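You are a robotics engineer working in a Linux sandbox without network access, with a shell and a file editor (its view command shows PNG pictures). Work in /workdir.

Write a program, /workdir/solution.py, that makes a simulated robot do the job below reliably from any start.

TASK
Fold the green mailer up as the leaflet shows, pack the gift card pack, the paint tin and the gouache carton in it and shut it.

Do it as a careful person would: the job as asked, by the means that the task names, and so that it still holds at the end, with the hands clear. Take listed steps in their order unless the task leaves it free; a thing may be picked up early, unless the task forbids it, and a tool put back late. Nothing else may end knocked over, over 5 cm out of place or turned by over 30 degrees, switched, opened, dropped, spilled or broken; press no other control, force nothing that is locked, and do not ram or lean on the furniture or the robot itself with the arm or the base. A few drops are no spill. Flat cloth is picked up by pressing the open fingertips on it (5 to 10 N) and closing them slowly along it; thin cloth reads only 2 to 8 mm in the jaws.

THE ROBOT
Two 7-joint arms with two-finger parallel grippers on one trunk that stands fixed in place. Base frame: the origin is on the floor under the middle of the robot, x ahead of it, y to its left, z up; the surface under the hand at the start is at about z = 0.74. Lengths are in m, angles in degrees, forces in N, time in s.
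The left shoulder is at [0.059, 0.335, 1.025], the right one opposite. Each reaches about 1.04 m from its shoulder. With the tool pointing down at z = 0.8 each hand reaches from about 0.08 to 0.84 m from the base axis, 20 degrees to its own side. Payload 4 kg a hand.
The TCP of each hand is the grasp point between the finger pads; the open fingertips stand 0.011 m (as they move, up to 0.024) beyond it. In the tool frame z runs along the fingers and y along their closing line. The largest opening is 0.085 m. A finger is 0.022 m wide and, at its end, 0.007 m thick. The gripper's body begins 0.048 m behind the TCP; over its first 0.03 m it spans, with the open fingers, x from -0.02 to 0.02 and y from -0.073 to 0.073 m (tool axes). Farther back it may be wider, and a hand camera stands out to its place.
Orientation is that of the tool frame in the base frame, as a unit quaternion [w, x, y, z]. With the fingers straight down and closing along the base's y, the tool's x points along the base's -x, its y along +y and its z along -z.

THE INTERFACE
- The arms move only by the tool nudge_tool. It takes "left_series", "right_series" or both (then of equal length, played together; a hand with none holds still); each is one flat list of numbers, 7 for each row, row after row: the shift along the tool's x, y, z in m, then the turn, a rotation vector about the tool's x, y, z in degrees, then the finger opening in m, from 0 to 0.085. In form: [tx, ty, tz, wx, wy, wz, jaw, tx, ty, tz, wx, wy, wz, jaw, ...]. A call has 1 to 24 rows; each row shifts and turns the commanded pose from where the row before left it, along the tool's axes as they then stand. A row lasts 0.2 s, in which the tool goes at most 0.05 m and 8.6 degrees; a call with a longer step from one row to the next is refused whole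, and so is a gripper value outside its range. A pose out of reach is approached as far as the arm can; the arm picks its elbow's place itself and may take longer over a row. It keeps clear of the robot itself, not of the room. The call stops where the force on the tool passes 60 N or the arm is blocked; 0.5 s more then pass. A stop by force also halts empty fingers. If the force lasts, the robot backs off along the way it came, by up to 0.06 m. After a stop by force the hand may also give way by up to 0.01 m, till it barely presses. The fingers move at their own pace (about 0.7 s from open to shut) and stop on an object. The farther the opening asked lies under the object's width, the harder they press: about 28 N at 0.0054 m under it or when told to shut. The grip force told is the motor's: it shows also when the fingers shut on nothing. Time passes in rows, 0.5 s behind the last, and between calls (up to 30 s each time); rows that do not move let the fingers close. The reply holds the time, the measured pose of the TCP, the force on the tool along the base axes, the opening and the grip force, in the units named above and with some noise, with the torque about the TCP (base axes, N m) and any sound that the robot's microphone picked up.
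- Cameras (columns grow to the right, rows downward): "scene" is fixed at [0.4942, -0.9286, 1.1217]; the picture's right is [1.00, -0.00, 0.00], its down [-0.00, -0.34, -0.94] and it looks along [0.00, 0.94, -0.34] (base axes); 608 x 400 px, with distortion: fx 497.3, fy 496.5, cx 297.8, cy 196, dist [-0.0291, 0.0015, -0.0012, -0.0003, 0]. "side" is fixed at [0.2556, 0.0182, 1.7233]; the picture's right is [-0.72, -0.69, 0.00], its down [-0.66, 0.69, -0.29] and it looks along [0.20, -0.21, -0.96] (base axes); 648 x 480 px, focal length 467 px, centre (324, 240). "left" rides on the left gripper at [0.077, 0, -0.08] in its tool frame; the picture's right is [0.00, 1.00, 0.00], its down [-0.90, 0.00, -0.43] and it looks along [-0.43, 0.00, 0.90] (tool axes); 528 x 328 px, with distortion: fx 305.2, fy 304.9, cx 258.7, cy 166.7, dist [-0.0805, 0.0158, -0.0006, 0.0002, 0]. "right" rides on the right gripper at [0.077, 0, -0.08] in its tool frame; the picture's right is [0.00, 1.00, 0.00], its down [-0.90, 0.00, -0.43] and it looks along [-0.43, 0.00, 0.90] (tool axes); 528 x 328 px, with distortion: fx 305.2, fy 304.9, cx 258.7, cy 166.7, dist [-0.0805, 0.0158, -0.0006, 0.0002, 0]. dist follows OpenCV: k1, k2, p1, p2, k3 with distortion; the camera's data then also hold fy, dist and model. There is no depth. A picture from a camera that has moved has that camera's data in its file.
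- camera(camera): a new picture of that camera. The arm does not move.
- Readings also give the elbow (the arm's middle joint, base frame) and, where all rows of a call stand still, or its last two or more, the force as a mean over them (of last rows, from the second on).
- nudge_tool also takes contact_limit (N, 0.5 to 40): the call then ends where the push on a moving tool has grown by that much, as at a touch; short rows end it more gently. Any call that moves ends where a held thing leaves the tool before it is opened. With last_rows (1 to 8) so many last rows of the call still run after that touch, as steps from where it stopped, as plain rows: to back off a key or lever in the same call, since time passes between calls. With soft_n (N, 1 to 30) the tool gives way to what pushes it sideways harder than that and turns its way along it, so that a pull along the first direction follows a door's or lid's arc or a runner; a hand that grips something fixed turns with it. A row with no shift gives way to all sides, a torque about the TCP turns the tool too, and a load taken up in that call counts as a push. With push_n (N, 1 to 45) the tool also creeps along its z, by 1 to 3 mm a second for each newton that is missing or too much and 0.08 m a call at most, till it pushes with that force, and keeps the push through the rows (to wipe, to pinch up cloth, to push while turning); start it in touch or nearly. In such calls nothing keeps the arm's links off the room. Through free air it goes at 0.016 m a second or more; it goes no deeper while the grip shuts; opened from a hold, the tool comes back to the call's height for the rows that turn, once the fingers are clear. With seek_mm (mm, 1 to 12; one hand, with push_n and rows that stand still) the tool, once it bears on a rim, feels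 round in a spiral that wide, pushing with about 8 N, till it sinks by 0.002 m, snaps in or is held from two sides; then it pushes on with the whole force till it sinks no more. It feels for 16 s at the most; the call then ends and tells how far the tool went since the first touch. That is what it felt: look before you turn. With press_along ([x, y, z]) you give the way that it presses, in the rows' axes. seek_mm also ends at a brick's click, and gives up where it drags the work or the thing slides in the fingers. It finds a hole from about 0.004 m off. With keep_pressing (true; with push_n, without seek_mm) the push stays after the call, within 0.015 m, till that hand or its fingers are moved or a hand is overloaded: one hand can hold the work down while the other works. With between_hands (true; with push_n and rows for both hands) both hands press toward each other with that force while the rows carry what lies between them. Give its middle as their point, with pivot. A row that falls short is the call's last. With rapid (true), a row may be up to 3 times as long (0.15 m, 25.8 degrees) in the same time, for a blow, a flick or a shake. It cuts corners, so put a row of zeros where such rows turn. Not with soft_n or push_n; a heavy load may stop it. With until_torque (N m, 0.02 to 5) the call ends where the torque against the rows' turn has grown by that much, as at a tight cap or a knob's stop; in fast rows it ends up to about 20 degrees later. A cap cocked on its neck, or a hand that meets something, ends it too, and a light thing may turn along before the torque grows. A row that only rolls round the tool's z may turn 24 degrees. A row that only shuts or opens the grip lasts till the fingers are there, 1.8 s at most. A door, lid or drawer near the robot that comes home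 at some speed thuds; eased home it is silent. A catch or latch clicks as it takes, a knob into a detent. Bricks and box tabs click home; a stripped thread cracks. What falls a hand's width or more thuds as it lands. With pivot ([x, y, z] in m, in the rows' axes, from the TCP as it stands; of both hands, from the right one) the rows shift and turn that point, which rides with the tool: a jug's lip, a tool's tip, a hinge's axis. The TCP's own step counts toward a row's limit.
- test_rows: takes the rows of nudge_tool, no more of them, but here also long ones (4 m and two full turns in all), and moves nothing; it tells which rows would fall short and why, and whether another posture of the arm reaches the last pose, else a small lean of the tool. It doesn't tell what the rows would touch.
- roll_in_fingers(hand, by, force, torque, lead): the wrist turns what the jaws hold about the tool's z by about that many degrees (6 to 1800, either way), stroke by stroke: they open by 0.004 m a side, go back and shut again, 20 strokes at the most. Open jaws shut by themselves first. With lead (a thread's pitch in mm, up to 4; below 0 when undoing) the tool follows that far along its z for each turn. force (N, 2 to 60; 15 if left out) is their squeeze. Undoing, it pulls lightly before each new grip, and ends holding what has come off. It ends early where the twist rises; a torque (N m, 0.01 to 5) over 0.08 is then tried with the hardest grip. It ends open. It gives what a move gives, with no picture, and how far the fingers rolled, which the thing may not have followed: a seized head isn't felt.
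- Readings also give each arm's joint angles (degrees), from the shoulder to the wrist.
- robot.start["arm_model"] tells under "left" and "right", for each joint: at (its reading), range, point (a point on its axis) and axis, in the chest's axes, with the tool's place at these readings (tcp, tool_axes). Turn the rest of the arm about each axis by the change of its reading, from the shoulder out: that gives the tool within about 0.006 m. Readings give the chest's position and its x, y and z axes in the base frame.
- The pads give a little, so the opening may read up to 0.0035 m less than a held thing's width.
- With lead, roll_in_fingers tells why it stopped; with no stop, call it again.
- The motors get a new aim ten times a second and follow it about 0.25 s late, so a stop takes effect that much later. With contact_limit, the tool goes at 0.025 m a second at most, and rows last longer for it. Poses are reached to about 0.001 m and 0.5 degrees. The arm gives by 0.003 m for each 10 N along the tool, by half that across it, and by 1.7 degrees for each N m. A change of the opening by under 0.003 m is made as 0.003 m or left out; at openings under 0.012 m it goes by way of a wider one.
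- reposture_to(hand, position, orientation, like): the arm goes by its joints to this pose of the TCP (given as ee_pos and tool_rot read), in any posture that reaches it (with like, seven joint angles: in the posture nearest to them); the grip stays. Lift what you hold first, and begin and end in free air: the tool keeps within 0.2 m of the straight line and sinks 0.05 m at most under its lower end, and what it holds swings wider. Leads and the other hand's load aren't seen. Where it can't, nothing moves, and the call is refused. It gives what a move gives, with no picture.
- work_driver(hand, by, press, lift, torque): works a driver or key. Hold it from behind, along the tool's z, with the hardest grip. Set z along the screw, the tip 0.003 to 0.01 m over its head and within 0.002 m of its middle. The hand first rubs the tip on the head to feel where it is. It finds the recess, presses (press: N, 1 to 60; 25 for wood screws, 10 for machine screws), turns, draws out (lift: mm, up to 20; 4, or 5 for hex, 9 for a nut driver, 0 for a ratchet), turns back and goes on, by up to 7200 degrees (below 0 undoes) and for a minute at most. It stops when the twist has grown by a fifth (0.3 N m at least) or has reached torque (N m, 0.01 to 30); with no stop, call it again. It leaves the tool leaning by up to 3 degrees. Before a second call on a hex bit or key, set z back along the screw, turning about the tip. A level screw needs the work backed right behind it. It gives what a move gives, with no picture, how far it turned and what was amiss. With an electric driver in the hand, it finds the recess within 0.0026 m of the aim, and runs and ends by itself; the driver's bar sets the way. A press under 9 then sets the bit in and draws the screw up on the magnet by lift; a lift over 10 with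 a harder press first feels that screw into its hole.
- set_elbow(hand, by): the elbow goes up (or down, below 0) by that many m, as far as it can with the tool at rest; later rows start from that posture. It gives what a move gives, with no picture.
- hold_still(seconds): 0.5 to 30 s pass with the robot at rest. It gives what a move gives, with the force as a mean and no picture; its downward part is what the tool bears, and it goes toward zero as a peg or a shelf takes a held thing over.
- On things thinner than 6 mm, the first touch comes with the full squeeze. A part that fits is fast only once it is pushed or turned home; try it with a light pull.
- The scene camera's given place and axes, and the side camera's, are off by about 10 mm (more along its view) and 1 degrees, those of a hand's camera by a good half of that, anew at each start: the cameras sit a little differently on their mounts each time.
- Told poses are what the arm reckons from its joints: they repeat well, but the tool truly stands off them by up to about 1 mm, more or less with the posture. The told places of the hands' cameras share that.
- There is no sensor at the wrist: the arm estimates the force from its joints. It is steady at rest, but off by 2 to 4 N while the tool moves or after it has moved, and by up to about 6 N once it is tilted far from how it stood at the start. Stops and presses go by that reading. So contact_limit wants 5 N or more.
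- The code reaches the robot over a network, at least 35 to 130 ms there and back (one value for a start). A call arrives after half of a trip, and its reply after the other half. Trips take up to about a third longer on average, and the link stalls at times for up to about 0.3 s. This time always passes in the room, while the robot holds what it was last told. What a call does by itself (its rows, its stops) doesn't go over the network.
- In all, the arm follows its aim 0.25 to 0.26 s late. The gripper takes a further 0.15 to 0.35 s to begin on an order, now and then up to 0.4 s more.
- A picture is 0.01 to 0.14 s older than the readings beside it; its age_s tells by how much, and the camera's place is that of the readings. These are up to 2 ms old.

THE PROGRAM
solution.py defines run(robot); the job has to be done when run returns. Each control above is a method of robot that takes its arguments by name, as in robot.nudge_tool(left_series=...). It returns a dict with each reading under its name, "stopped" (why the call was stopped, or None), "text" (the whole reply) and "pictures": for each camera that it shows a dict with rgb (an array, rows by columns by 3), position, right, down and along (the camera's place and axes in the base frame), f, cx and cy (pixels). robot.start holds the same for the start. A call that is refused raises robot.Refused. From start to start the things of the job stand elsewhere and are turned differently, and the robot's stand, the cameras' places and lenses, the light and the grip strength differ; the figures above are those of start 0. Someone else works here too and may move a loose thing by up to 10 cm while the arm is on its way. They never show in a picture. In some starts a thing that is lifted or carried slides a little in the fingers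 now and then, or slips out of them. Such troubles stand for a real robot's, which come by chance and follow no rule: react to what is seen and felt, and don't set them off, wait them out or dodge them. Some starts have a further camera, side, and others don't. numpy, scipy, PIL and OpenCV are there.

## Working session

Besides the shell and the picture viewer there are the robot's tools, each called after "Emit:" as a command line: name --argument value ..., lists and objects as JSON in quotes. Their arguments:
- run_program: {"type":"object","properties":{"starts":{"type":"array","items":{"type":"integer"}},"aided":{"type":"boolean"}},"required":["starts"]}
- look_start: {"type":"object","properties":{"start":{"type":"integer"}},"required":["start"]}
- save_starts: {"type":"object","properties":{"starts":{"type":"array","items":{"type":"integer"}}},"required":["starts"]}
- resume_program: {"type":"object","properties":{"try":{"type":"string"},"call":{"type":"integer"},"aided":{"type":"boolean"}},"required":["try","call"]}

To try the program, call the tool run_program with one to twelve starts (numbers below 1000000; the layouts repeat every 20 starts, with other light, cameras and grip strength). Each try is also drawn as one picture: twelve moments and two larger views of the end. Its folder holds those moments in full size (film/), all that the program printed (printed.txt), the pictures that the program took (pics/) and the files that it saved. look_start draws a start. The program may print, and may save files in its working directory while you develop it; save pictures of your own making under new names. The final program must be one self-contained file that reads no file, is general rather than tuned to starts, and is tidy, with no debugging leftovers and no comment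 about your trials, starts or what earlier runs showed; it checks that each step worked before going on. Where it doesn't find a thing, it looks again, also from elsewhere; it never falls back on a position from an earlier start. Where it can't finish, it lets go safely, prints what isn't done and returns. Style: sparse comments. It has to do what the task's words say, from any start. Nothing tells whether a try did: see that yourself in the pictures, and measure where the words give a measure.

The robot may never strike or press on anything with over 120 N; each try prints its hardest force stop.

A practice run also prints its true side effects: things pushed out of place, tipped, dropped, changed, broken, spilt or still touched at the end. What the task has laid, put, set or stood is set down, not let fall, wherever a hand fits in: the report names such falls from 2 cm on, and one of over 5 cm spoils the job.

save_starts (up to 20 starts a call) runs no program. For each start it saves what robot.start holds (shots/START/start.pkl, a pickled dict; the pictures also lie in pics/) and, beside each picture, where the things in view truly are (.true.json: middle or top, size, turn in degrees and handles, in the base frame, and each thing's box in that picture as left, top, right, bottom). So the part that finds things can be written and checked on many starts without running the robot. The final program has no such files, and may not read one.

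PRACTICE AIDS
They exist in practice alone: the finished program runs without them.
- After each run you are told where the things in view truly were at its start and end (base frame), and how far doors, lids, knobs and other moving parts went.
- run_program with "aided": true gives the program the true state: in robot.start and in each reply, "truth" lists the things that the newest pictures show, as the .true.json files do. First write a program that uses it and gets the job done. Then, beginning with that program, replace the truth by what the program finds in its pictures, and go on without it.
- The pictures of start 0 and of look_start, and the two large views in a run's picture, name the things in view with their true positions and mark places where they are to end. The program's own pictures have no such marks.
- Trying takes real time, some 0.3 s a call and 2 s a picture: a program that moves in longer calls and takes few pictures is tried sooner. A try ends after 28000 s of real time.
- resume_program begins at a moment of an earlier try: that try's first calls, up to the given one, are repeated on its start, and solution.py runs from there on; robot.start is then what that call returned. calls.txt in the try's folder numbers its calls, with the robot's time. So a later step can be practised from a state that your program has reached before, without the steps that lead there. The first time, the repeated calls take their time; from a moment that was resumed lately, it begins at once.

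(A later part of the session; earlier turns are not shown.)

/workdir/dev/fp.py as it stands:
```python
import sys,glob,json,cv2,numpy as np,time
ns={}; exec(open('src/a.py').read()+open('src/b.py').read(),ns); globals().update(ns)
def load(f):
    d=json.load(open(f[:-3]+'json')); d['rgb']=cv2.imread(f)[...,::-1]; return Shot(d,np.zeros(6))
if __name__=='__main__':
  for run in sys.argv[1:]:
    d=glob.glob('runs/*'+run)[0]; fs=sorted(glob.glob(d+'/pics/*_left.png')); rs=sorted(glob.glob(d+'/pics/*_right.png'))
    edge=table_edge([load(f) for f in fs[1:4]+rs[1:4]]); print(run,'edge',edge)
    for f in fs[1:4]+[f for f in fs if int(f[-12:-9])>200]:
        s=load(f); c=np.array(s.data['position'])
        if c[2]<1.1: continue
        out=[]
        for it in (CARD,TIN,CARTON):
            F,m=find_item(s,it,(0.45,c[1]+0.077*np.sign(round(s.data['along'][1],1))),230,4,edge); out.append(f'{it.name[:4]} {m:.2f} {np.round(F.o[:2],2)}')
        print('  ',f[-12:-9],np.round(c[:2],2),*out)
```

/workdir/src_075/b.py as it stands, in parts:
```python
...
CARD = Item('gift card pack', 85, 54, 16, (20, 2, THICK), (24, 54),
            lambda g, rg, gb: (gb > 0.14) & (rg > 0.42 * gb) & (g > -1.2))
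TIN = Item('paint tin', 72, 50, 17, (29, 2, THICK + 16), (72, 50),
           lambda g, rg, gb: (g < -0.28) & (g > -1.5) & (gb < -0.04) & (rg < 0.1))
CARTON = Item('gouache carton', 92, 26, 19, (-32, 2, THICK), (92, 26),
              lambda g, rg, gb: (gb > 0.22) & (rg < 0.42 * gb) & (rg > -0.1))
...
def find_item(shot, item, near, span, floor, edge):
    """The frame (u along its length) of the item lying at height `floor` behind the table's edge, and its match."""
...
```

View /workdir/v/ends.png

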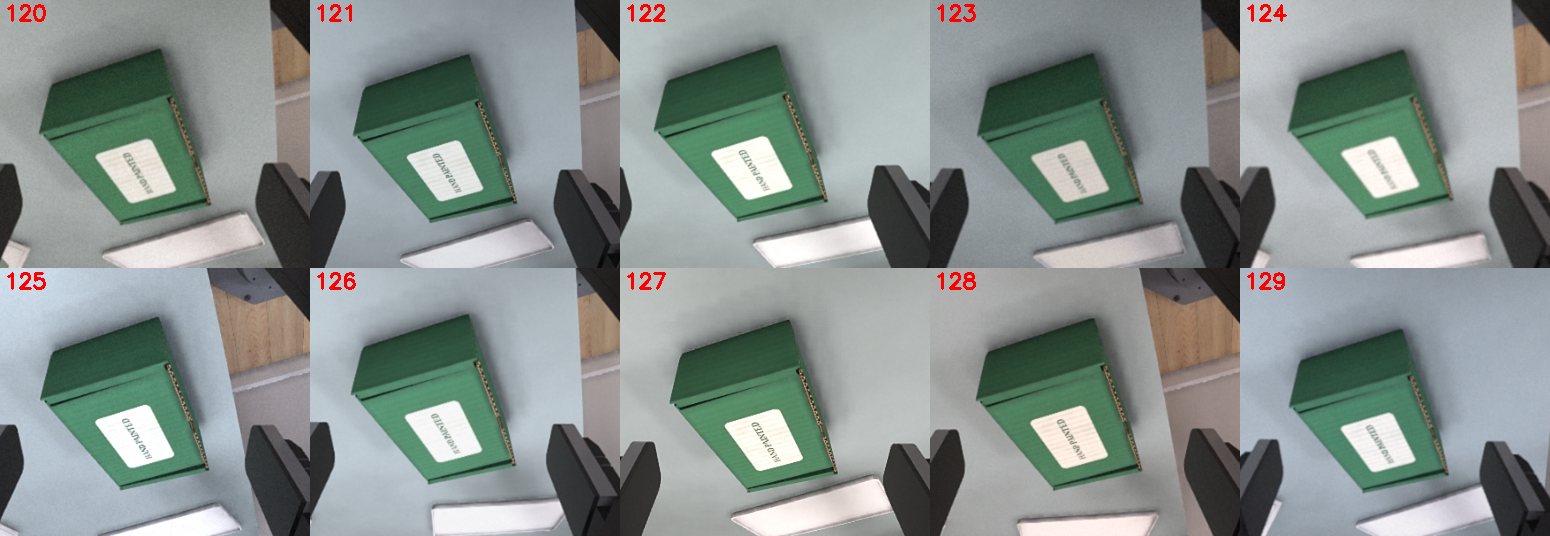

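```bash
cd /workdir && cat > dev/fp5.py <<'E'
import sys; sys.path.insert(0,'dev')
from fp import *
for run in sys.argv[1:]:
    d=glob.glob('runs/*'+run)[0]; fs=sorted(glob.glob(d+'/pics/*_left.png')); print(run)
    for f in [f for f in fs if int(f[-12:-9])>180]:
        s=load(f); c=np.array(s.data['position']); a=np.array(s.data['along']); p=c+a*(c[2]-0.75)/0.9
        if c[1]<-0.1: continue
        out=[]
        for it in (CARD,TIN,CARTON):
            F,m=find_item(s,it,(0.45,p[1]) if c[2]>1.1 else p,230 if c[2]>1.1 else 120,4,0.26)
            out.append(f'{it.name[:4]} {m:.2f}'+(f'@{F.o[0]:.3f},{F.o[1]:.3f},{F.yaw}' if m>0.3 else ''))
        print(' ',f[-12:-9],f'z{c[2]:.2f}',*out)
E
python3 dev/fp5.py 079_start120 079_start121 078_start118; head -3 runs/079_start120/calls.txt; ls runs/079_start120
```

```text
079_start120
  232 z1.01 gift 0.01 pain 0.00 goua 0.22
  239 z1.13 gift 0.37@0.447,0.147,-88 pain 0.83@0.361,0.132,-78 goua 0.86@0.526,0.161,-80
  243 z1.13 gift 0.20 pain 0.84@0.365,0.129,-78 goua 0.64@0.529,0.158,-84
  246 z1.13 gift 0.58@0.451,0.149,-84 pain 0.09 goua 0.78@0.532,0.164,-78
  248 z0.94 gift 0.88@0.448,0.146,-82 pain 0.95@0.363,0.131,-78 goua 0.81@0.525,0.158,-80
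  250 z0.87 gift 0.87@0.447,0.145,-82 pain 0.90@0.366,0.128,-76 goua 0.70@0.522,0.155,-86
  268 z1.13 gift 0.09 pain 0.83@0.361,0.132,-78 goua 0.85@0.526,0.161,-80
  270 z0.94 gift 0.07 pain 0.96@0.358,0.129,-78 goua 0.74@0.516,0.156,-90
  272 z0.87 gift 0.07 pain 0.92@0.358,0.127,-76 goua 0.05
  291 z1.13 gift 0.00 pain 0.10 goua 0.85@0.526,0.161,-78
  293 z0.95 gift 0.03 pain 0.00 goua 0.94@0.529,0.159,-78
  295 z0.88 gift 0.04 pain 0.00 goua 0.79@0.468,0.146,-74
  298 z0.95 gift 0.39@0.280,0.139,-166 pain 0.00 goua 0.95@0.463,0.147,-78
  300 z0.88 gift 0.04 pain 0.00 goua 0.94@0.464,0.145,-78
079_start121
  248 z1.01 gift 0.03 pain 0.00 goua 0.19
  256 z1.13 gift 0.91@0.488,0.176,-80 pain 0.81@0.400,0.157,-74 goua 0.74@0.571,0.193,-78
  258 z0.94 gift 0.93@0.487,0.177,-80 pain 0.82@0.397,0.158,-74 goua 0.61@0.568,0.192,-78
  260 z0.87 gift 0.89@0.484,0.179,-80 pain 0.65@0.397,0.153,-68 goua 0.61@0.574,0.192,-76
  278 z1.13 gift 0.11 pain 0.81@0.400,0.158,-76 goua 0.73@0.570,0.194,-78
  280 z0.94 gift 0.08 pain 0.84@0.397,0.158,-76 goua 0.56@0.555,0.197,-90
  283 z0.87 gift 0.09 pain 0.60@0.457,0.163,-156 goua 0.06
  286 z0.94 gift 0.08 pain 0.78@0.465,0.177,-74 goua 0.61@0.564,0.186,-76
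  289 z0.94 gift 0.08 pain 0.84@0.458,0.182,-72 goua 0.58@0.571,0.197,-76
  291 z0.87 gift 0.08 pain 0.70@0.460,0.179,-72 goua 0.72@0.560,0.200,-92
  309 z1.13 gift 0.01 pain 0.17 goua 0.69@0.570,0.193,-80
  311 z0.95 gift 0.02 pain 0.01 goua 0.83@0.566,0.194,-76
  313 z0.88 gift 0.01 pain 0.00 goua 0.78@0.565,0.199,-76
078_start118
  251 z1.01 gift 0.01 pain 0.00 goua 0.18
  258 z1.13 gift 0.85@0.487,0.292,-76 pain 0.78@0.400,0.265,-72 goua 0.73@0.565,0.310,-76
  260 z0.94 gift 0.92@0.487,0.294,-78 pain 0.89@0.400,0.270,-72 goua 0.64@0.568,0.315,-74
  262 z0.87 gift 0.92@0.486,0.296,-78 pain 0.81@0.399,0.270,-70 goua 0.60@0.573,0.311,-74
  281 z1.13 gift 0.11 pain 0.77@0.400,0.265,-72 goua 0.73@0.565,0.310,-76
  283 z0.94 gift 0.07 pain 0.92@0.400,0.271,-72 goua 0.64@0.555,0.316,-86
  285 z0.87 gift 0.13 pain 0.73@0.458,0.270,-70 goua 0.06
  288 z0.94 gift 0.22 pain 0.92@0.469,0.267,-72 goua 0.59@0.570,0.317,-72
  290 z0.87 gift 0.07 pain 0.90@0.469,0.268,-72 goua 0.58@0.559,0.306,-74
  308 z1.13 gift 0.11 pain 0.01 goua 0.74@0.565,0.310,-76
  310 z0.95 gift 0.01 pain 0.00 goua 0.86@0.567,0.315,-74
  312 z0.88 gift 0.00 pain 0.00 goua 0.84@0.568,0.314,-72
1 1.2 s reposture_to
2 3.0 s reposture_to
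3 5.0 s nudge_tool
calls.txt
film
film.png
pics
printed.txt
solution.py
```

```bash
cd /workdir && cmp solution.py solution_078.py && wc -l solution.py && ls runs | tail -15 && cat dev/ends.py
```

```text
1257 solution.py
075_start29
076_start29
077_start29
078_start117
078_start118
079_start120
079_start121
079_start122
079_start123
079_start124
079_start125
079_start126
079_start127
079_start128
079_start129
import glob,sys,cv2,numpy as np
ims=[]
for d in sorted(x for p in sys.argv[1:] for x in glob.glob('runs/'+p)):
    c=[l.split() for l in open(d+'/calls.txt')]
    s=''.join({'nudge_tool':'.','camera':'C','reposture_to':'R','set_elbow':'E'}[x[3]] for x in c)
    import re
    s=re.sub(r'\.{15,}',lambda m:f'[{len(m.group())}]',s)
    print(d[5:],s)
    im=cv2.imread(sorted(glob.glob(d+'/pics/*_right.png'))[-1])[60:328,120:430].copy()
    cv2.putText(im,d[-3:],(4,20),0,0.7,(0,0,255),2); ims.append(im)
while len(ims)%5: ims.append(ims[0]*0)
cv2.imwrite('v/ends.png',np.vstack([np.hstack(ims[i:i+5]) for i in range(0,len(ims),5)]))
```

Emit:
run_program --starts '[130,131,132,133,134,135,136,137,138,139]' --aided false

```text
start 130: the program ran to its end; ended at 563 s after 303 calls; force stops 0; side effects: none; picture: runs/080_start130/film.png
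truly, at the start (base frame, m): green mailer middle [0.468, -0.167, 0.741], turned -112.0 degrees; gift card pack middle [0.447, 0.142, 0.752], turned -85.0 degrees; green mailer inside top [0.472, -0.168, 0.743], turned -112.0 degrees; paint tin middle [0.358, 0.131, 0.752], turned -80.0 degrees; gouache carton middle [0.529, 0.153, 0.753], turned -81.0 degrees; green mailer right back ear middle [0.505, -0.299, 0.741], turned to 0.0 degrees (shut 90.0, open 0.0); green mailer right lid wing middle [0.588, -0.323, 0.741], turned to 0.0 degrees (shut 90.0, open 0.0); green mailer back wall middle [0.547, -0.199, 0.741], turned to -0.0 degrees (shut 90.0, open 0.0); green mailer right outer wall middle [0.423, -0.278, 0.741], turned to -0.0 degrees (shut 90.0, open 0.0); green mailer lid middle [0.625, -0.23, 0.741], turned to -0.0 degrees (shut 90.0, open 0.0); green mailer right wall top middle [0.41, -0.311, 0.741], turned to 0.0 degrees (shut 90.0, open 0.0); green mailer right inner wall middle [0.397, -0.342, 0.741], turned to 0.0 degrees (shut 90.0, open 0.0); goods tray middle [0.442, 0.142, 0.745], turned -83.0 degrees; green mailer right front ear middle [0.349, -0.236, 0.741], turned to -0.0 degrees (shut 90.0, open 0.0); green mailer tuck flap middle [0.7, -0.26, 0.741], turned to -0.0 degrees (shut 90.0, open 0.0); green mailer left back ear middle [0.587, -0.097, 0.741], turned to 0.0 degrees (shut 90.0, open 0.0)
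truly, at the end (base frame, m): green mailer middle [0.421, -0.207, 0.741], turned -90.0 degrees; gift card pack middle [0.424, -0.231, 0.751], turned -180.0 degrees; green mailer inside top [0.425, -0.207, 0.743], turned -90.0 degrees; paint tin middle [0.424, -0.239, 0.767], turned -179.0 degrees; gouache carton middle [0.426, -0.173, 0.752], turned -180.0 degrees; green mailer left wall top middle [0.421, -0.122, 0.805], turned to 89.0 degrees (shut 90.0, open 0.0); green mailer left outer wall middle [0.421, -0.118, 0.773], turned to 89.6 degrees (shut 90.0, open 0.0); green mailer right wall top middle [0.421, -0.292, 0.804], turned to 92.7 degrees (shut 90.0, open 0.0); green mailer left inner wall middle [0.421, -0.125, 0.774], turned to 91.0 degrees (shut 90.0, open 0.0); green mailer left lid wing middle [0.422, -0.133, 0.779], turned to 98.5 degrees (shut 90.0, open 0.0); green mailer left front ear middle [0.39, -0.122, 0.772], turned to 89.5 degrees (shut 90.0, open 0.0); green mailer left back ear middle [0.45, -0.122, 0.771], turned to 89.5 degrees (shut 90.0, open 0.0); green mailer right front ear middle [0.391, -0.292, 0.772], turned to 89.5 degrees (shut 90.0, open 0.0); green mailer right outer wall middle [0.421, -0.295, 0.773], turned to 89.6 degrees (shut 90.0, open 0.0); green mailer right lid wing middle [0.422, -0.281, 0.779], turned to 96.6 degrees (shut 90.0, open 0.0); green mailer right inner wall middle [0.421, -0.288, 0.773], turned to 86.7 degrees (shut 90.0, open 0.0)
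truly, parts that move: green mailer right back ear turns from 90 (shut) to 0 (open) degrees: 0 at the start, -76.2 to 152.4 on the way, 89.5 at the end; green mailer right lid wing turns from 90 (shut) to 0 (open) degrees: 0 at the start, 0 to 170.2 on the way, 96.6 at the end; green mailer back wall turns from 90 (shut) to 0 (open) degrees: -0 at the start, -0 to 161.8 on the way, 91.1 at the end; green mailer right outer wall turns from 90 (shut) to 0 (open) degrees: -0 at the start, -0 to 90.4 on the way, 89.6 at the end; green mailer lid turns from 90 (shut) to 0 (open) degrees: -0 at the start, -59.4 to 91.3 on the way, 91.3 at the end; green mailer right wall top turns from 90 (shut) to 0 (open) degrees: 0 at the start, 0 to 99.5 on the way, 92.7 at the end; green mailer right inner wall turns from 90 (shut) to 0 (open) degrees: 0 at the start, 0 to 109.5 on the way, 86.7 at the end; green mailer right front ear turns from 90 (shut) to 0 (open) degrees: -0 at the start, -0 to 158.2 on the way, 89.5 at the end
The mailer is folded, packed and shut.

start 131: the program ran to its end; ended at 545 s after 303 calls; force stops 0; side effects: none; picture: runs/080_start131/film.png
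truly, at the start (base frame, m): green mailer middle [0.379, -0.17, 0.741], turned -45.0 degrees; gift card pack middle [0.42, 0.194, 0.752], turned -101.0 degrees; green mailer inside top [0.382, -0.167, 0.743], turned -45.0 degrees; paint tin middle [0.331, 0.208, 0.752], turned -96.0 degrees; gouache carton middle [0.502, 0.182, 0.753], turned -97.0 degrees; green mailer right outer wall middle [0.465, -0.255, 0.741], turned to -0.0 degrees (shut 90.0, open 0.0); green mailer right wall top middle [0.489, -0.279, 0.741], turned to 0.0 degrees (shut 90.0, open 0.0); green mailer right back ear middle [0.516, -0.187, 0.741], turned to 0.0 degrees (shut 90.0, open 0.0); green mailer right inner wall middle [0.514, -0.303, 0.741], turned to 0.0 degrees (shut 90.0, open 0.0); green mailer right front ear middle [0.397, -0.307, 0.741], turned to -0.0 degrees (shut 90.0, open 0.0); green mailer back wall middle [0.44, -0.109, 0.741], turned to -0.0 degrees (shut 90.0, open 0.0); green mailer right lid wing middle [0.57, -0.12, 0.741], turned to 0.0 degrees (shut 90.0, open 0.0); green mailer front wall middle [0.319, -0.231, 0.741], turned to 0.0 degrees (shut 90.0, open 0.0); goods tray middle [0.415, 0.195, 0.745], turned -99.0 degrees; green mailer lid middle [0.499, -0.05, 0.741], turned to -0.0 degrees (shut 90.0, open 0.0); green mailer left back ear middle [0.361, -0.034, 0.741], turned to 0.0 degrees (shut 90.0, open 0.0)
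truly, at the end (base frame, m): green mailer middle [0.419, -0.209, 0.741], turned -90.0 degrees; gift card pack middle [0.42, -0.232, 0.751], turned -180.0 degrees; green mailer inside top [0.423, -0.209, 0.743], turned -90.0 degrees; paint tin middle [0.422, -0.239, 0.767], turned -179.0 degrees; gouache carton middle [0.422, -0.175, 0.752], turned 180.0 degrees; green mailer left wall top middle [0.419, -0.124, 0.805], turned to 89.8 degrees (shut 90.0, open 0.0); green mailer left outer wall middle [0.419, -0.121, 0.773], turned to 89.6 degrees (shut 90.0, open 0.0); green mailer right wall top middle [0.419, -0.294, 0.804], turned to 90.5 degrees (shut 90.0, open 0.0); green mailer left lid wing middle [0.42, -0.135, 0.779], turned to 98.0 degrees (shut 90.0, open 0.0); green mailer left inner wall middle [0.419, -0.128, 0.774], turned to 89.5 degrees (shut 90.0, open 0.0); green mailer left front ear middle [0.389, -0.124, 0.772], turned to 89.5 degrees (shut 90.0, open 0.0); green mailer left back ear middle [0.449, -0.124, 0.771], turned to 89.5 degrees (shut 90.0, open 0.0); green mailer right front ear middle [0.388, -0.294, 0.772], turned to 89.5 degrees (shut 90.0, open 0.0); green mailer right outer wall middle [0.419, -0.298, 0.773], turned to 89.6 degrees (shut 90.0, open 0.0); green mailer right lid wing middle [0.42, -0.283, 0.779], turned to 97.5 degrees (shut 90.0, open 0.0); green mailer right inner wall middle [0.419, -0.291, 0.773], turned to 88.9 degrees (shut 90.0, open 0.0)
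truly, parts that move: green mailer right outer wall turns from 90 (shut) to 0 (open) degrees: -0 at the start, -0 to 90.4 on the way, 89.6 at the end; green mailer right wall top turns from 90 (shut) to 0 (open) degrees: 0 at the start, 0 to 98.2 on the way, 90.5 at the end; green mailer right back ear turns from 90 (shut) to 0 (open) degrees: 0 at the start, -76.7 to 153.6 on the way, 89.5 at the end; green mailer right inner wall turns from 90 (shut) to 0 (open) degrees: 0 at the start, 0 to 100.7 on the way, 88.9 at the end; green mailer right front ear turns from 90 (shut) to 0 (open) degrees: -0 at the start, -0 to 155.9 on the way, 89.5 at the end; green mailer back wall turns from 90 (shut) to 0 (open) degrees: -0 at the start, -0 to 162 on the way, 91 at the end; green mailer right lid wing turns from 90 (shut) to 0 (open) degrees: 0 at the start, 0 to 170.5 on the way, 97.5 at the end; green mailer front wall turns from 90 (shut) to 0 (open) degrees: 0 at the start, 0 to 104.7 on the way, 89.3 at the end
The mailer is folded, packed and shut.

start 132: the program ran to its end; ended at 546 s after 299 calls; force stops 0; side effects: none; picture: runs/080_start132/film.png
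truly, at the start (base frame, m): green mailer middle [0.355, -0.195, 0.741], turned -75.0 degrees; gift card pack middle [0.411, 0.167, 0.752], turned -101.0 degrees; green mailer inside top [0.358, -0.194, 0.743], turned -75.0 degrees; paint tin middle [0.322, 0.181, 0.752], turned -96.0 degrees; gouache carton middle [0.493, 0.155, 0.753], turned -97.0 degrees; goods tray middle [0.406, 0.168, 0.745], turned -99.0 degrees; green mailer right lid wing middle [0.544, -0.249, 0.741], turned to 0.0 degrees (shut 90.0, open 0.0); green mailer right back ear middle [0.463, -0.279, 0.741], turned to 0.0 degrees (shut 90.0, open 0.0); green mailer back wall middle [0.438, -0.173, 0.741], turned to -0.0 degrees (shut 90.0, open 0.0); green mailer lid middle [0.519, -0.152, 0.741], turned to -0.0 degrees (shut 90.0, open 0.0); green mailer right outer wall middle [0.385, -0.311, 0.741], turned to -0.0 degrees (shut 90.0, open 0.0); green mailer tuck flap middle [0.596, -0.132, 0.741], turned to -0.0 degrees (shut 90.0, open 0.0); green mailer right wall top middle [0.394, -0.345, 0.741], turned to 0.0 degrees (shut 90.0, open 0.0); green mailer right inner wall middle [0.402, -0.378, 0.741], turned to 0.0 degrees (shut 90.0, open 0.0); green mailer left lid wing middle [0.493, -0.055, 0.741], turned to 0.0 degrees (shut 90.0, open 0.0); green mailer left back ear middle [0.409, -0.068, 0.741], turned to 0.0 degrees (shut 90.0, open 0.0)
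truly, at the end (base frame, m): green mailer middle [0.421, -0.206, 0.741], turned -90.0 degrees; gift card pack middle [0.423, -0.23, 0.751], turned 180.0 degrees; green mailer inside top [0.425, -0.206, 0.743], turned -90.0 degrees; paint tin middle [0.422, -0.234, 0.767], turned -180.0 degrees; gouache carton middle [0.422, -0.172, 0.752], turned 180.0 degrees; green mailer left wall top middle [0.421, -0.121, 0.804], turned to 91.6 degrees (shut 90.0, open 0.0); green mailer left outer wall middle [0.421, -0.118, 0.773], turned to 89.6 degrees (shut 90.0, open 0.0); green mailer right wall top middle [0.42, -0.292, 0.805], turned to 90.0 degrees (shut 90.0, open 0.0); green mailer left lid wing middle [0.422, -0.132, 0.779], turned to 97.5 degrees (shut 90.0, open 0.0); green mailer left inner wall middle [0.421, -0.125, 0.773], turned to 87.8 degrees (shut 90.0, open 0.0); green mailer left front ear middle [0.39, -0.121, 0.772], turned to 89.5 degrees (shut 90.0, open 0.0); green mailer left back ear middle [0.45, -0.121, 0.771], turned to 89.5 degrees (shut 90.0, open 0.0); green mailer right front ear middle [0.39, -0.291, 0.772], turned to 89.5 degrees (shut 90.0, open 0.0); green mailer right outer wall middle [0.42, -0.295, 0.773], turned to 89.6 degrees (shut 90.0, open 0.0); green mailer right lid wing middle [0.422, -0.28, 0.779], turned to 97.8 degrees (shut 90.0, open 0.0); green mailer right inner wall middle [0.42, -0.288, 0.774], turned to 89.4 degrees (shut 90.0, open 0.0)
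truly, parts that move: green mailer right lid wing turns from 90 (shut) to 0 (open) degrees: 0 at the start, 0 to 170.7 on the way, 97.8 at the end; green mailer right back ear turns from 90 (shut) to 0 (open) degrees: 0 at the start, -76.3 to 154.1 on the way, 89.5 at the end; green mailer back wall turns from 90 (shut) to 0 (open) degrees: -0 at the start, -0 to 161.8 on the way, 91.1 at the end; green mailer lid turns from 90 (shut) to 0 (open) degrees: -0 at the start, -59.5 to 91.5 on the way, 91.4 at the end; green mailer right outer wall turns from 90 (shut) to 0 (open) degrees: -0 at the start, -0 to 90.4 on the way, 89.6 at the end; green mailer tuck flap turns from 90 (shut) to 0 (open) degrees: -0 at the start, -0.4 to 115.5 on the way, 88.2 at the end; green mailer right wall top turns from 90 (shut) to 0 (open) degrees: 0 at the start, 0 to 98.5 on the way, 90 at the end; green mailer right inner wall turns from 90 (shut) to 0 (open) degrees: 0 at the start, 0 to 109.8 on the way, 89.4 at the end
The mailer is folded, packed and shut.

start 133: the program ran to its end; ended at 566 s after 302 calls; force stops 0; side effects: none; picture: runs/080_start133/film.png
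truly, at the start (base frame, m): green mailer middle [0.419, -0.145, 0.741], turned -150.0 degrees; gift card pack middle [0.393, 0.14, 0.752], turned -86.0 degrees; green mailer inside top [0.421, -0.149, 0.743], turned -150.0 degrees; paint tin middle [0.304, 0.13, 0.752], turned -81.0 degrees; gouache carton middle [0.476, 0.149, 0.753], turned -82.0 degrees; green mailer left back ear middle [0.555, -0.165, 0.741], turned to 0.0 degrees (shut 90.0, open 0.0); green mailer back wall middle [0.461, -0.22, 0.741], turned to -0.0 degrees (shut 90.0, open 0.0); green mailer left lid wing middle [0.59, -0.243, 0.741], turned to 0.0 degrees (shut 90.0, open 0.0); green mailer lid middle [0.502, -0.293, 0.741], turned to -0.0 degrees (shut 90.0, open 0.0); green mailer left outer wall middle [0.523, -0.086, 0.741], turned to -0.0 degrees (shut 90.0, open 0.0); goods tray middle [0.388, 0.139, 0.745], turned -84.0 degrees; green mailer left wall top middle [0.553, -0.069, 0.741], turned to 0.0 degrees (shut 90.0, open 0.0); green mailer left inner wall middle [0.583, -0.052, 0.741], turned to 0.0 degrees (shut 90.0, open 0.0); green mailer right back ear middle [0.366, -0.272, 0.741], turned to 0.0 degrees (shut 90.0, open 0.0); green mailer left front ear middle [0.472, -0.018, 0.741], turned to -0.0 degrees (shut 90.0, open 0.0); green mailer tuck flap middle [0.542, -0.362, 0.741], turned to -0.0 degrees (shut 90.0, open 0.0)
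truly, at the end (base frame, m): green mailer middle [0.422, -0.208, 0.741], turned -90.0 degrees; gift card pack middle [0.42, -0.232, 0.751], turned -180.0 degrees; green mailer inside top [0.426, -0.208, 0.743], turned -90.0 degrees; paint tin middle [0.421, -0.241, 0.767], turned 180.0 degrees; gouache carton middle [0.42, -0.173, 0.752], turned 180.0 degrees; green mailer left wall top middle [0.422, -0.122, 0.805], turned to 88.4 degrees (shut 90.0, open 0.0); green mailer left outer wall middle [0.422, -0.119, 0.773], turned to 89.6 degrees (shut 90.0, open 0.0); green mailer right wall top middle [0.422, -0.293, 0.805], turned to 88.7 degrees (shut 90.0, open 0.0); green mailer left lid wing middle [0.423, -0.133, 0.779], turned to 96.1 degrees (shut 90.0, open 0.0); green mailer left inner wall middle [0.422, -0.126, 0.774], turned to 91.6 degrees (shut 90.0, open 0.0); green mailer left front ear middle [0.391, -0.123, 0.772], turned to 89.5 degrees (shut 90.0, open 0.0); green mailer left back ear middle [0.451, -0.123, 0.771], turned to 89.5 degrees (shut 90.0, open 0.0); green mailer right front ear middle [0.391, -0.293, 0.772], turned to 89.5 degrees (shut 90.0, open 0.0); green mailer right outer wall middle [0.422, -0.296, 0.773], turned to 89.6 degrees (shut 90.0, open 0.0); green mailer right lid wing middle [0.423, -0.282, 0.779], turned to 97.4 degrees (shut 90.0, open 0.0); green mailer right inner wall middle [0.422, -0.289, 0.774], turned to 90.7 degrees (shut 90.0, open 0.0)
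truly, parts that move: green mailer left back ear turns from 90 (shut) to 0 (open) degrees: 0 at the start, -77.6 to 154.1 on the way, 89.5 at the end; green mailer back wall turns from 90 (shut) to 0 (open) degrees: -0 at the start, -0 to 162.2 on the way, 91.1 at the end; green mailer left lid wing turns from 90 (shut) to 0 (open) degrees: 0 at the start, 0 to 168.6 on the way, 96.1 at the end; green mailer lid turns from 90 (shut) to 0 (open) degrees: -0 at the start, -59.9 to 91.4 on the way, 91.4 at the end; green mailer left outer wall turns from 90 (shut) to 0 (open) degrees: -0 at the start, -0 to 90.4 on the way, 89.6 at the end; green mailer left wall top turns from 90 (shut) to 0 (open) degrees: 0 at the start, 0 to 99.2 on the way, 88.4 at the end; green mailer left inner wall turns from 90 (shut) to 0 (open) degrees: 0 at the start, 0 to 110.6 on the way, 91.6 at the end; green mailer right back ear turns from 90 (shut) to 0 (open) degrees: 0 at the start, -77.6 to 153.6 on the way, 89.5 at the end
The mailer is folded, packed and shut.

start 134: the program ran to its end; ended at 563 s after 313 calls; force stops 0; side effects: gouache carton was let fall 2 cm into its place; picture: runs/080_start134/film.png
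truly, at the start (base frame, m): green mailer middle [0.484, -0.192, 0.741], turned -160.0 degrees; gift card pack middle [0.507, 0.187, 0.752], turned -87.0 degrees; green mailer inside top [0.485, -0.195, 0.743], turned -160.0 degrees; paint tin middle [0.417, 0.179, 0.752], turned -82.0 degrees; gouache carton middle [0.589, 0.195, 0.753], turned -83.0 degrees; green mailer back wall middle [0.513, -0.272, 0.741], turned to -0.0 degrees (shut 90.0, open 0.0); green mailer right back ear middle [0.41, -0.307, 0.741], turned to 0.0 degrees (shut 90.0, open 0.0); goods tray middle [0.502, 0.187, 0.745], turned -85.0 degrees; green mailer right outer wall middle [0.371, -0.232, 0.741], turned to -0.0 degrees (shut 90.0, open 0.0); green mailer lid middle [0.541, -0.351, 0.741], turned to -0.0 degrees (shut 90.0, open 0.0); green mailer left back ear middle [0.615, -0.234, 0.741], turned to 0.0 degrees (shut 90.0, open 0.0); green mailer front wall middle [0.455, -0.111, 0.741], turned to 0.0 degrees (shut 90.0, open 0.0); green mailer right lid wing middle [0.447, -0.385, 0.741], turned to 0.0 degrees (shut 90.0, open 0.0); green mailer left outer wall middle [0.597, -0.151, 0.741], turned to -0.0 degrees (shut 90.0, open 0.0); green mailer right wall top middle [0.338, -0.244, 0.741], turned to -0.0 degrees (shut 90.0, open 0.0); green mailer right front ear middle [0.353, -0.149, 0.741], turned to -0.0 degrees (shut 90.0, open 0.0)
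truly, at the end (base frame, m): green mailer middle [0.419, -0.211, 0.741], turned -90.0 degrees; gift card pack middle [0.424, -0.231, 0.751], turned -180.0 degrees; green mailer inside top [0.423, -0.211, 0.743], turned -90.0 degrees; paint tin middle [0.425, -0.237, 0.767], turned 180.0 degrees; gouache carton middle [0.424, -0.175, 0.752], turned -180.0 degrees; green mailer left wall top middle [0.418, -0.126, 0.804], turned to 91.7 degrees (shut 90.0, open 0.0); green mailer left outer wall middle [0.418, -0.123, 0.773], turned to 89.6 degrees (shut 90.0, open 0.0); green mailer right wall top middle [0.419, -0.297, 0.804], turned to 91.2 degrees (shut 90.0, open 0.0); green mailer left lid wing middle [0.419, -0.137, 0.779], turned to 96.5 degrees (shut 90.0, open 0.0); green mailer left inner wall middle [0.418, -0.13, 0.773], turned to 87.6 degrees (shut 90.0, open 0.0); green mailer left front ear middle [0.388, -0.126, 0.772], turned to 89.5 degrees (shut 90.0, open 0.0); green mailer left back ear middle [0.448, -0.126, 0.771], turned to 89.5 degrees (shut 90.0, open 0.0); green mailer right front ear middle [0.389, -0.297, 0.772], turned to 89.5 degrees (shut 90.0, open 0.0); green mailer right outer wall middle [0.419, -0.3, 0.773], turned to 89.6 degrees (shut 90.0, open 0.0); green mailer right lid wing middle [0.42, -0.285, 0.779], turned to 97.6 degrees (shut 90.0, open 0.0); green mailer right inner wall middle [0.419, -0.293, 0.773], turned to 88.2 degrees (shut 90.0, open 0.0)
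truly, parts that move: green mailer back wall turns from 90 (shut) to 0 (open) degrees: -0 at the start, -0 to 162 on the way, 91.1 at the end; green mailer right back ear turns from 90 (shut) to 0 (open) degrees: 0 at the start, -76.8 to 150 on the way, 89.5 at the end; green mailer right outer wall turns from 90 (shut) to 0 (open) degrees: -0 at the start, -0.1 to 90.4 on the way, 89.6 at the end; green mailer lid turns from 90 (shut) to 0 (open) degrees: -0 at the start, -59.8 to 91.4 on the way, 91.3 at the end; green mailer left back ear turns from 90 (shut) to 0 (open) degrees: 0 at the start, -76.8 to 155.7 on the way, 89.5 at the end; green mailer front wall turns from 90 (shut) to 0 (open) degrees: 0 at the start, 0 to 104.8 on the way, 89.2 at the end; green mailer right lid wing turns from 90 (shut) to 0 (open) degrees: 0 at the start, 0 to 172 on the way, 97.6 at the end; green mailer left outer wall turns from 90 (shut) to 0 (open) degrees: -0 at the start, -0 to 90.4 on the way, 89.6 at the end
The mailer is folded, packed and shut.

start 135: the program ran to its end; ended at 571 s after 296 calls; force stops 0; side effects: none; picture: runs/080_start135/film.png
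truly, at the start (base frame, m): green mailer middle [0.455, -0.055, 0.741], turned -56.0 degrees; gift card pack middle [0.478, 0.287, 0.752], turned -93.0 degrees; green mailer inside top [0.458, -0.053, 0.743], turned -56.0 degrees; paint tin middle [0.388, 0.288, 0.752], turned -88.0 degrees; gouache carton middle [0.561, 0.285, 0.753], turned -89.0 degrees; goods tray middle [0.473, 0.287, 0.745], turned -91.0 degrees; green mailer left front ear middle [0.324, -0.012, 0.741], turned to -0.0 degrees (shut 90.0, open 0.0); green mailer front wall middle [0.384, -0.103, 0.741], turned to 0.0 degrees (shut 90.0, open 0.0); green mailer left outer wall middle [0.387, 0.044, 0.741], turned to -0.0 degrees (shut 90.0, open 0.0); green mailer left wall top middle [0.368, 0.073, 0.741], turned to 0.0 degrees (shut 90.0, open 0.0); green mailer left inner wall middle [0.349, 0.102, 0.741], turned to 0.0 degrees (shut 90.0, open 0.0); green mailer left back ear middle [0.463, 0.082, 0.741], turned to 0.0 degrees (shut 90.0, open 0.0); green mailer back wall middle [0.525, -0.007, 0.741], turned to -0.0 degrees (shut 90.0, open 0.0); green mailer right front ear middle [0.446, -0.192, 0.741], turned to -0.0 degrees (shut 90.0, open 0.0); green mailer right outer wall middle [0.522, -0.154, 0.741], turned to -0.0 degrees (shut 90.0, open 0.0); green mailer right back ear middle [0.585, -0.098, 0.741], turned to 0.0 degrees (shut 90.0, open 0.0)
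truly, at the end (base frame, m): green mailer middle [0.419, -0.209, 0.741], turned -90.0 degrees; gift card pack middle [0.421, -0.233, 0.751], turned 180.0 degrees; green mailer inside top [0.423, -0.209, 0.743], turned -90.0 degrees; paint tin middle [0.422, -0.239, 0.767], turned -180.0 degrees; gouache carton middle [0.42, -0.174, 0.752], turned 180.0 degrees; green mailer left wall top middle [0.419, -0.123, 0.804], turned to 91.9 degrees (shut 90.0, open 0.0); green mailer left outer wall middle [0.419, -0.12, 0.773], turned to 89.6 degrees (shut 90.0, open 0.0); green mailer right wall top middle [0.419, -0.294, 0.804], turned to 93.0 degrees (shut 90.0, open 0.0); green mailer left lid wing middle [0.421, -0.135, 0.779], turned to 97.4 degrees (shut 90.0, open 0.0); green mailer left inner wall middle [0.419, -0.127, 0.773], turned to 87.4 degrees (shut 90.0, open 0.0); green mailer left front ear middle [0.389, -0.123, 0.772], turned to 89.5 degrees (shut 90.0, open 0.0); green mailer left back ear middle [0.449, -0.123, 0.771], turned to 89.5 degrees (shut 90.0, open 0.0); green mailer right front ear middle [0.389, -0.294, 0.772], turned to 89.5 degrees (shut 90.0, open 0.0); green mailer right outer wall middle [0.419, -0.297, 0.773], turned to 89.6 degrees (shut 90.0, open 0.0); green mailer right lid wing middle [0.421, -0.283, 0.779], turned to 95.6 degrees (shut 90.0, open 0.0); green mailer right inner wall middle [0.419, -0.29, 0.773], turned to 86.3 degrees (shut 90.0, open 0.0)
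truly, parts that move: green mailer left front ear turns from 90 (shut) to 0 (open) degrees: -0 at the start, -0 to 155.6 on the way, 89.5 at the end; green mailer front wall turns from 90 (shut) to 0 (open) degrees: 0 at the start, 0 to 104.4 on the way, 89.3 at the end; green mailer left outer wall turns from 90 (shut) to 0 (open) degrees: -0 at the start, -0 to 90.4 on the way, 89.6 at the end; green mailer left wall top turns from 90 (shut) to 0 (open) degrees: 0 at the start, 0 to 99.5 on the way, 91.9 at the end; green mailer left inner wall turns from 90 (shut) to 0 (open) degrees: 0 at the start, 0 to 109.7 on the way, 87.4 at the end; green mailer left back ear turns from 90 (shut) to 0 (open) degrees: 0 at the start, -76.8 to 156.6 on the way, 89.5 at the end; green mailer back wall turns from 90 (shut) to 0 (open) degrees: -0 at the start, -0 to 162 on the way, 91.1 at the end; green mailer right front ear turns from 90 (shut) to 0 (open) degrees: -0 at the start, -0 to 156.5 on the way, 89.5 at the end
The mailer is folded, packed and shut.

start 136: the program ran to its end; ended at 570 s after 311 calls; force stops 0; side effects: none; picture: runs/080_start136/film.png
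truly, at the start (base frame, m): green mailer middle [0.482, -0.187, 0.741], turned -59.0 degrees; gift card pack middle [0.476, 0.202, 0.752], turned -109.0 degrees; green mailer inside top [0.485, -0.185, 0.743], turned -59.0 degrees; paint tin middle [0.39, 0.229, 0.752], turned -104.0 degrees; gouache carton middle [0.555, 0.178, 0.753], turned -105.0 degrees; green mailer right outer wall middle [0.543, -0.29, 0.741], turned to -0.0 degrees (shut 90.0, open 0.0); green mailer front wall middle [0.409, -0.231, 0.741], turned to 0.0 degrees (shut 90.0, open 0.0); green mailer right front ear middle [0.465, -0.324, 0.741], turned to -0.0 degrees (shut 90.0, open 0.0); green mailer right wall top middle [0.561, -0.32, 0.741], turned to 0.0 degrees (shut 90.0, open 0.0); goods tray middle [0.471, 0.204, 0.745], turned -107.0 degrees; green mailer back wall middle [0.556, -0.143, 0.741], turned to -0.0 degrees (shut 90.0, open 0.0); green mailer right back ear middle [0.61, -0.238, 0.741], turned to 0.0 degrees (shut 90.0, open 0.0); green mailer right inner wall middle [0.579, -0.35, 0.741], turned to 0.0 degrees (shut 90.0, open 0.0); green mailer left front ear middle [0.354, -0.137, 0.741], turned to -0.0 degrees (shut 90.0, open 0.0); green mailer left outer wall middle [0.421, -0.084, 0.741], turned to -0.0 degrees (shut 90.0, open 0.0); green mailer left back ear middle [0.499, -0.051, 0.741], turned to 0.0 degrees (shut 90.0, open 0.0)
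truly, at the end (base frame, m): green mailer middle [0.421, -0.208, 0.741], turned -90.0 degrees; gift card pack middle [0.423, -0.234, 0.751], turned 180.0 degrees; green mailer inside top [0.425, -0.208, 0.743], turned -90.0 degrees; paint tin middle [0.423, -0.241, 0.767], turned -180.0 degrees; gouache carton middle [0.421, -0.174, 0.752], turned 180.0 degrees; green mailer left wall top middle [0.421, -0.123, 0.805], turned to 87.4 degrees (shut 90.0, open 0.0); green mailer left outer wall middle [0.421, -0.119, 0.773], turned to 89.6 degrees (shut 90.0, open 0.0); green mailer right wall top middle [0.421, -0.293, 0.805], turned to 88.6 degrees (shut 90.0, open 0.0); green mailer left inner wall middle [0.421, -0.126, 0.774], turned to 92.3 degrees (shut 90.0, open 0.0); green mailer left lid wing middle [0.422, -0.134, 0.779], turned to 97.0 degrees (shut 90.0, open 0.0); green mailer left front ear middle [0.391, -0.123, 0.772], turned to 89.5 degrees (shut 90.0, open 0.0); green mailer left back ear middle [0.451, -0.123, 0.771], turned to 89.5 degrees (shut 90.0, open 0.0); green mailer right outer wall middle [0.421, -0.297, 0.773], turned to 89.6 degrees (shut 90.0, open 0.0); green mailer right lid wing middle [0.423, -0.282, 0.779], turned to 97.8 degrees (shut 90.0, open 0.0); green mailer right inner wall middle [0.421, -0.289, 0.774], turned to 90.7 degrees (shut 90.0, open 0.0); green mailer right back ear middle [0.451, -0.293, 0.771], turned to 89.5 degrees (shut 90.0, open 0.0)
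truly, parts that move: green mailer right outer wall turns from 90 (shut) to 0 (open) degrees: -0 at the start, -0 to 90.4 on the way, 89.6 at the end; green mailer front wall turns from 90 (shut) to 0 (open) degrees: 0 at the start, 0 to 105.1 on the way, 89.3 at the end; green mailer right front ear turns from 90 (shut) to 0 (open) degrees: -0 at the start, -0 to 156.9 on the way, 89.5 at the end; green mailer right wall top turns from 90 (shut) to 0 (open) degrees: 0 at the start, 0 to 99.1 on the way, 88.6 at the end; green mailer back wall turns from 90 (shut) to 0 (open) degrees: -0 at the start, -0 to 161.9 on the way, 91 at the end; green mailer right back ear turns from 90 (shut) to 0 (open) degrees: 0 at the start, -76.4 to 150.9 on the way, 89.5 at the end; green mailer right inner wall turns from 90 (shut) to 0 (open) degrees: 0 at the start, 0 to 110.1 on the way, 90.7 at the end; green mailer left front ear turns from 90 (shut) to 0 (open) degrees: -0 at the start, -0 to 154.3 on the way, 89.5 at the end
The mailer is folded, packed and shut.

start 137: the program ran to its end; ended at 578 s after 312 calls; force stops 0; side effects: none; picture: runs/080_start137/film.png
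truly, at the start (base frame, m): green mailer middle [0.487, -0.17, 0.741], turned -63.0 degrees; gift card pack middle [0.464, 0.161, 0.752], turned -83.0 degrees; green mailer inside top [0.491, -0.168, 0.743], turned -63.0 degrees; paint tin middle [0.375, 0.147, 0.752], turned -78.0 degrees; gouache carton middle [0.546, 0.173, 0.753], turned -79.0 degrees; goods tray middle [0.459, 0.16, 0.745], turned -81.0 degrees; green mailer front wall middle [0.411, -0.209, 0.741], turned to 0.0 degrees (shut 90.0, open 0.0); green mailer left outer wall middle [0.433, -0.063, 0.741], turned to -0.0 degrees (shut 90.0, open 0.0); green mailer left front ear middle [0.363, -0.111, 0.741], turned to -0.0 degrees (shut 90.0, open 0.0); green mailer left wall top middle [0.417, -0.032, 0.741], turned to 0.0 degrees (shut 90.0, open 0.0); green mailer back wall middle [0.563, -0.132, 0.741], turned to -0.0 degrees (shut 90.0, open 0.0); green mailer left back ear middle [0.513, -0.035, 0.741], turned to 0.0 degrees (shut 90.0, open 0.0); green mailer left inner wall middle [0.402, -0.001, 0.741], turned to 0.0 degrees (shut 90.0, open 0.0); green mailer right front ear middle [0.461, -0.305, 0.741], turned to -0.0 degrees (shut 90.0, open 0.0); green mailer right outer wall middle [0.541, -0.277, 0.741], turned to -0.0 degrees (shut 90.0, open 0.0); green mailer right back ear middle [0.611, -0.23, 0.741], turned to 0.0 degrees (shut 90.0, open 0.0)
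truly, at the end (base frame, m): green mailer middle [0.421, -0.206, 0.741], turned -90.0 degrees; gift card pack middle [0.42, -0.233, 0.751], turned 179.0 degrees; green mailer inside top [0.425, -0.206, 0.743], turned -90.0 degrees; paint tin middle [0.423, -0.238, 0.767], turned 179.0 degrees; gouache carton middle [0.421, -0.173, 0.752], turned 180.0 degrees; green mailer left wall top middle [0.421, -0.121, 0.805], turned to 90.4 degrees (shut 90.0, open 0.0); green mailer left outer wall middle [0.422, -0.118, 0.773], turned to 89.6 degrees (shut 90.0, open 0.0); green mailer right wall top middle [0.421, -0.291, 0.804], turned to 91.7 degrees (shut 90.0, open 0.0); green mailer left lid wing middle [0.423, -0.132, 0.779], turned to 97.5 degrees (shut 90.0, open 0.0); green mailer left inner wall middle [0.421, -0.125, 0.773], turned to 89.0 degrees (shut 90.0, open 0.0); green mailer left front ear middle [0.391, -0.121, 0.772], turned to 89.5 degrees (shut 90.0, open 0.0); green mailer left back ear middle [0.451, -0.121, 0.771], turned to 89.5 degrees (shut 90.0, open 0.0); green mailer right outer wall middle [0.421, -0.295, 0.773], turned to 89.6 degrees (shut 90.0, open 0.0); green mailer right lid wing middle [0.422, -0.28, 0.779], turned to 97.1 degrees (shut 90.0, open 0.0); green mailer right inner wall middle [0.421, -0.288, 0.773], turned to 87.6 degrees (shut 90.0, open 0.0); green mailer right back ear middle [0.45, -0.291, 0.771], turned to 89.5 degrees (shut 90.0, open 0.0)
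truly, parts that move: green mailer front wall turns from 90 (shut) to 0 (open) degrees: 0 at the start, 0 to 104.3 on the way, 89.3 at the end; green mailer left outer wall turns from 90 (shut) to 0 (open) degrees: -0 at the start, -0 to 90.4 on the way, 89.6 at the end; green mailer left front ear turns from 90 (shut) to 0 (open) degrees: -0 at the start, -0 to 156.2 on the way, 89.5 at the end; green mailer left wall top turns from 90 (shut) to 0 (open) degrees: 0 at the start, 0 to 99.5 on the way, 90.4 at the end; green mailer back wall turns from 90 (shut) to 0 (open) degrees: -0 at the start, -0 to 161.8 on the way, 91 at the end; green mailer left back ear turns from 90 (shut) to 0 (open) degrees: 0 at the start, -76.2 to 155.8 on the way, 89.5 at the end; green mailer left inner wall turns from 90 (shut) to 0 (open) degrees: 0 at the start, 0 to 110.6 on the way, 89 at the end; green mailer right front ear turns from 90 (shut) to 0 (open) degrees: -0 at the start, -0 to 157 on the way, 89.5 at the end
The mailer is folded, packed and shut.

start 138: the program ran to its end; ended at 559 s after 299 calls; force stops 0; side effects: none; picture: runs/080_start138/film.png
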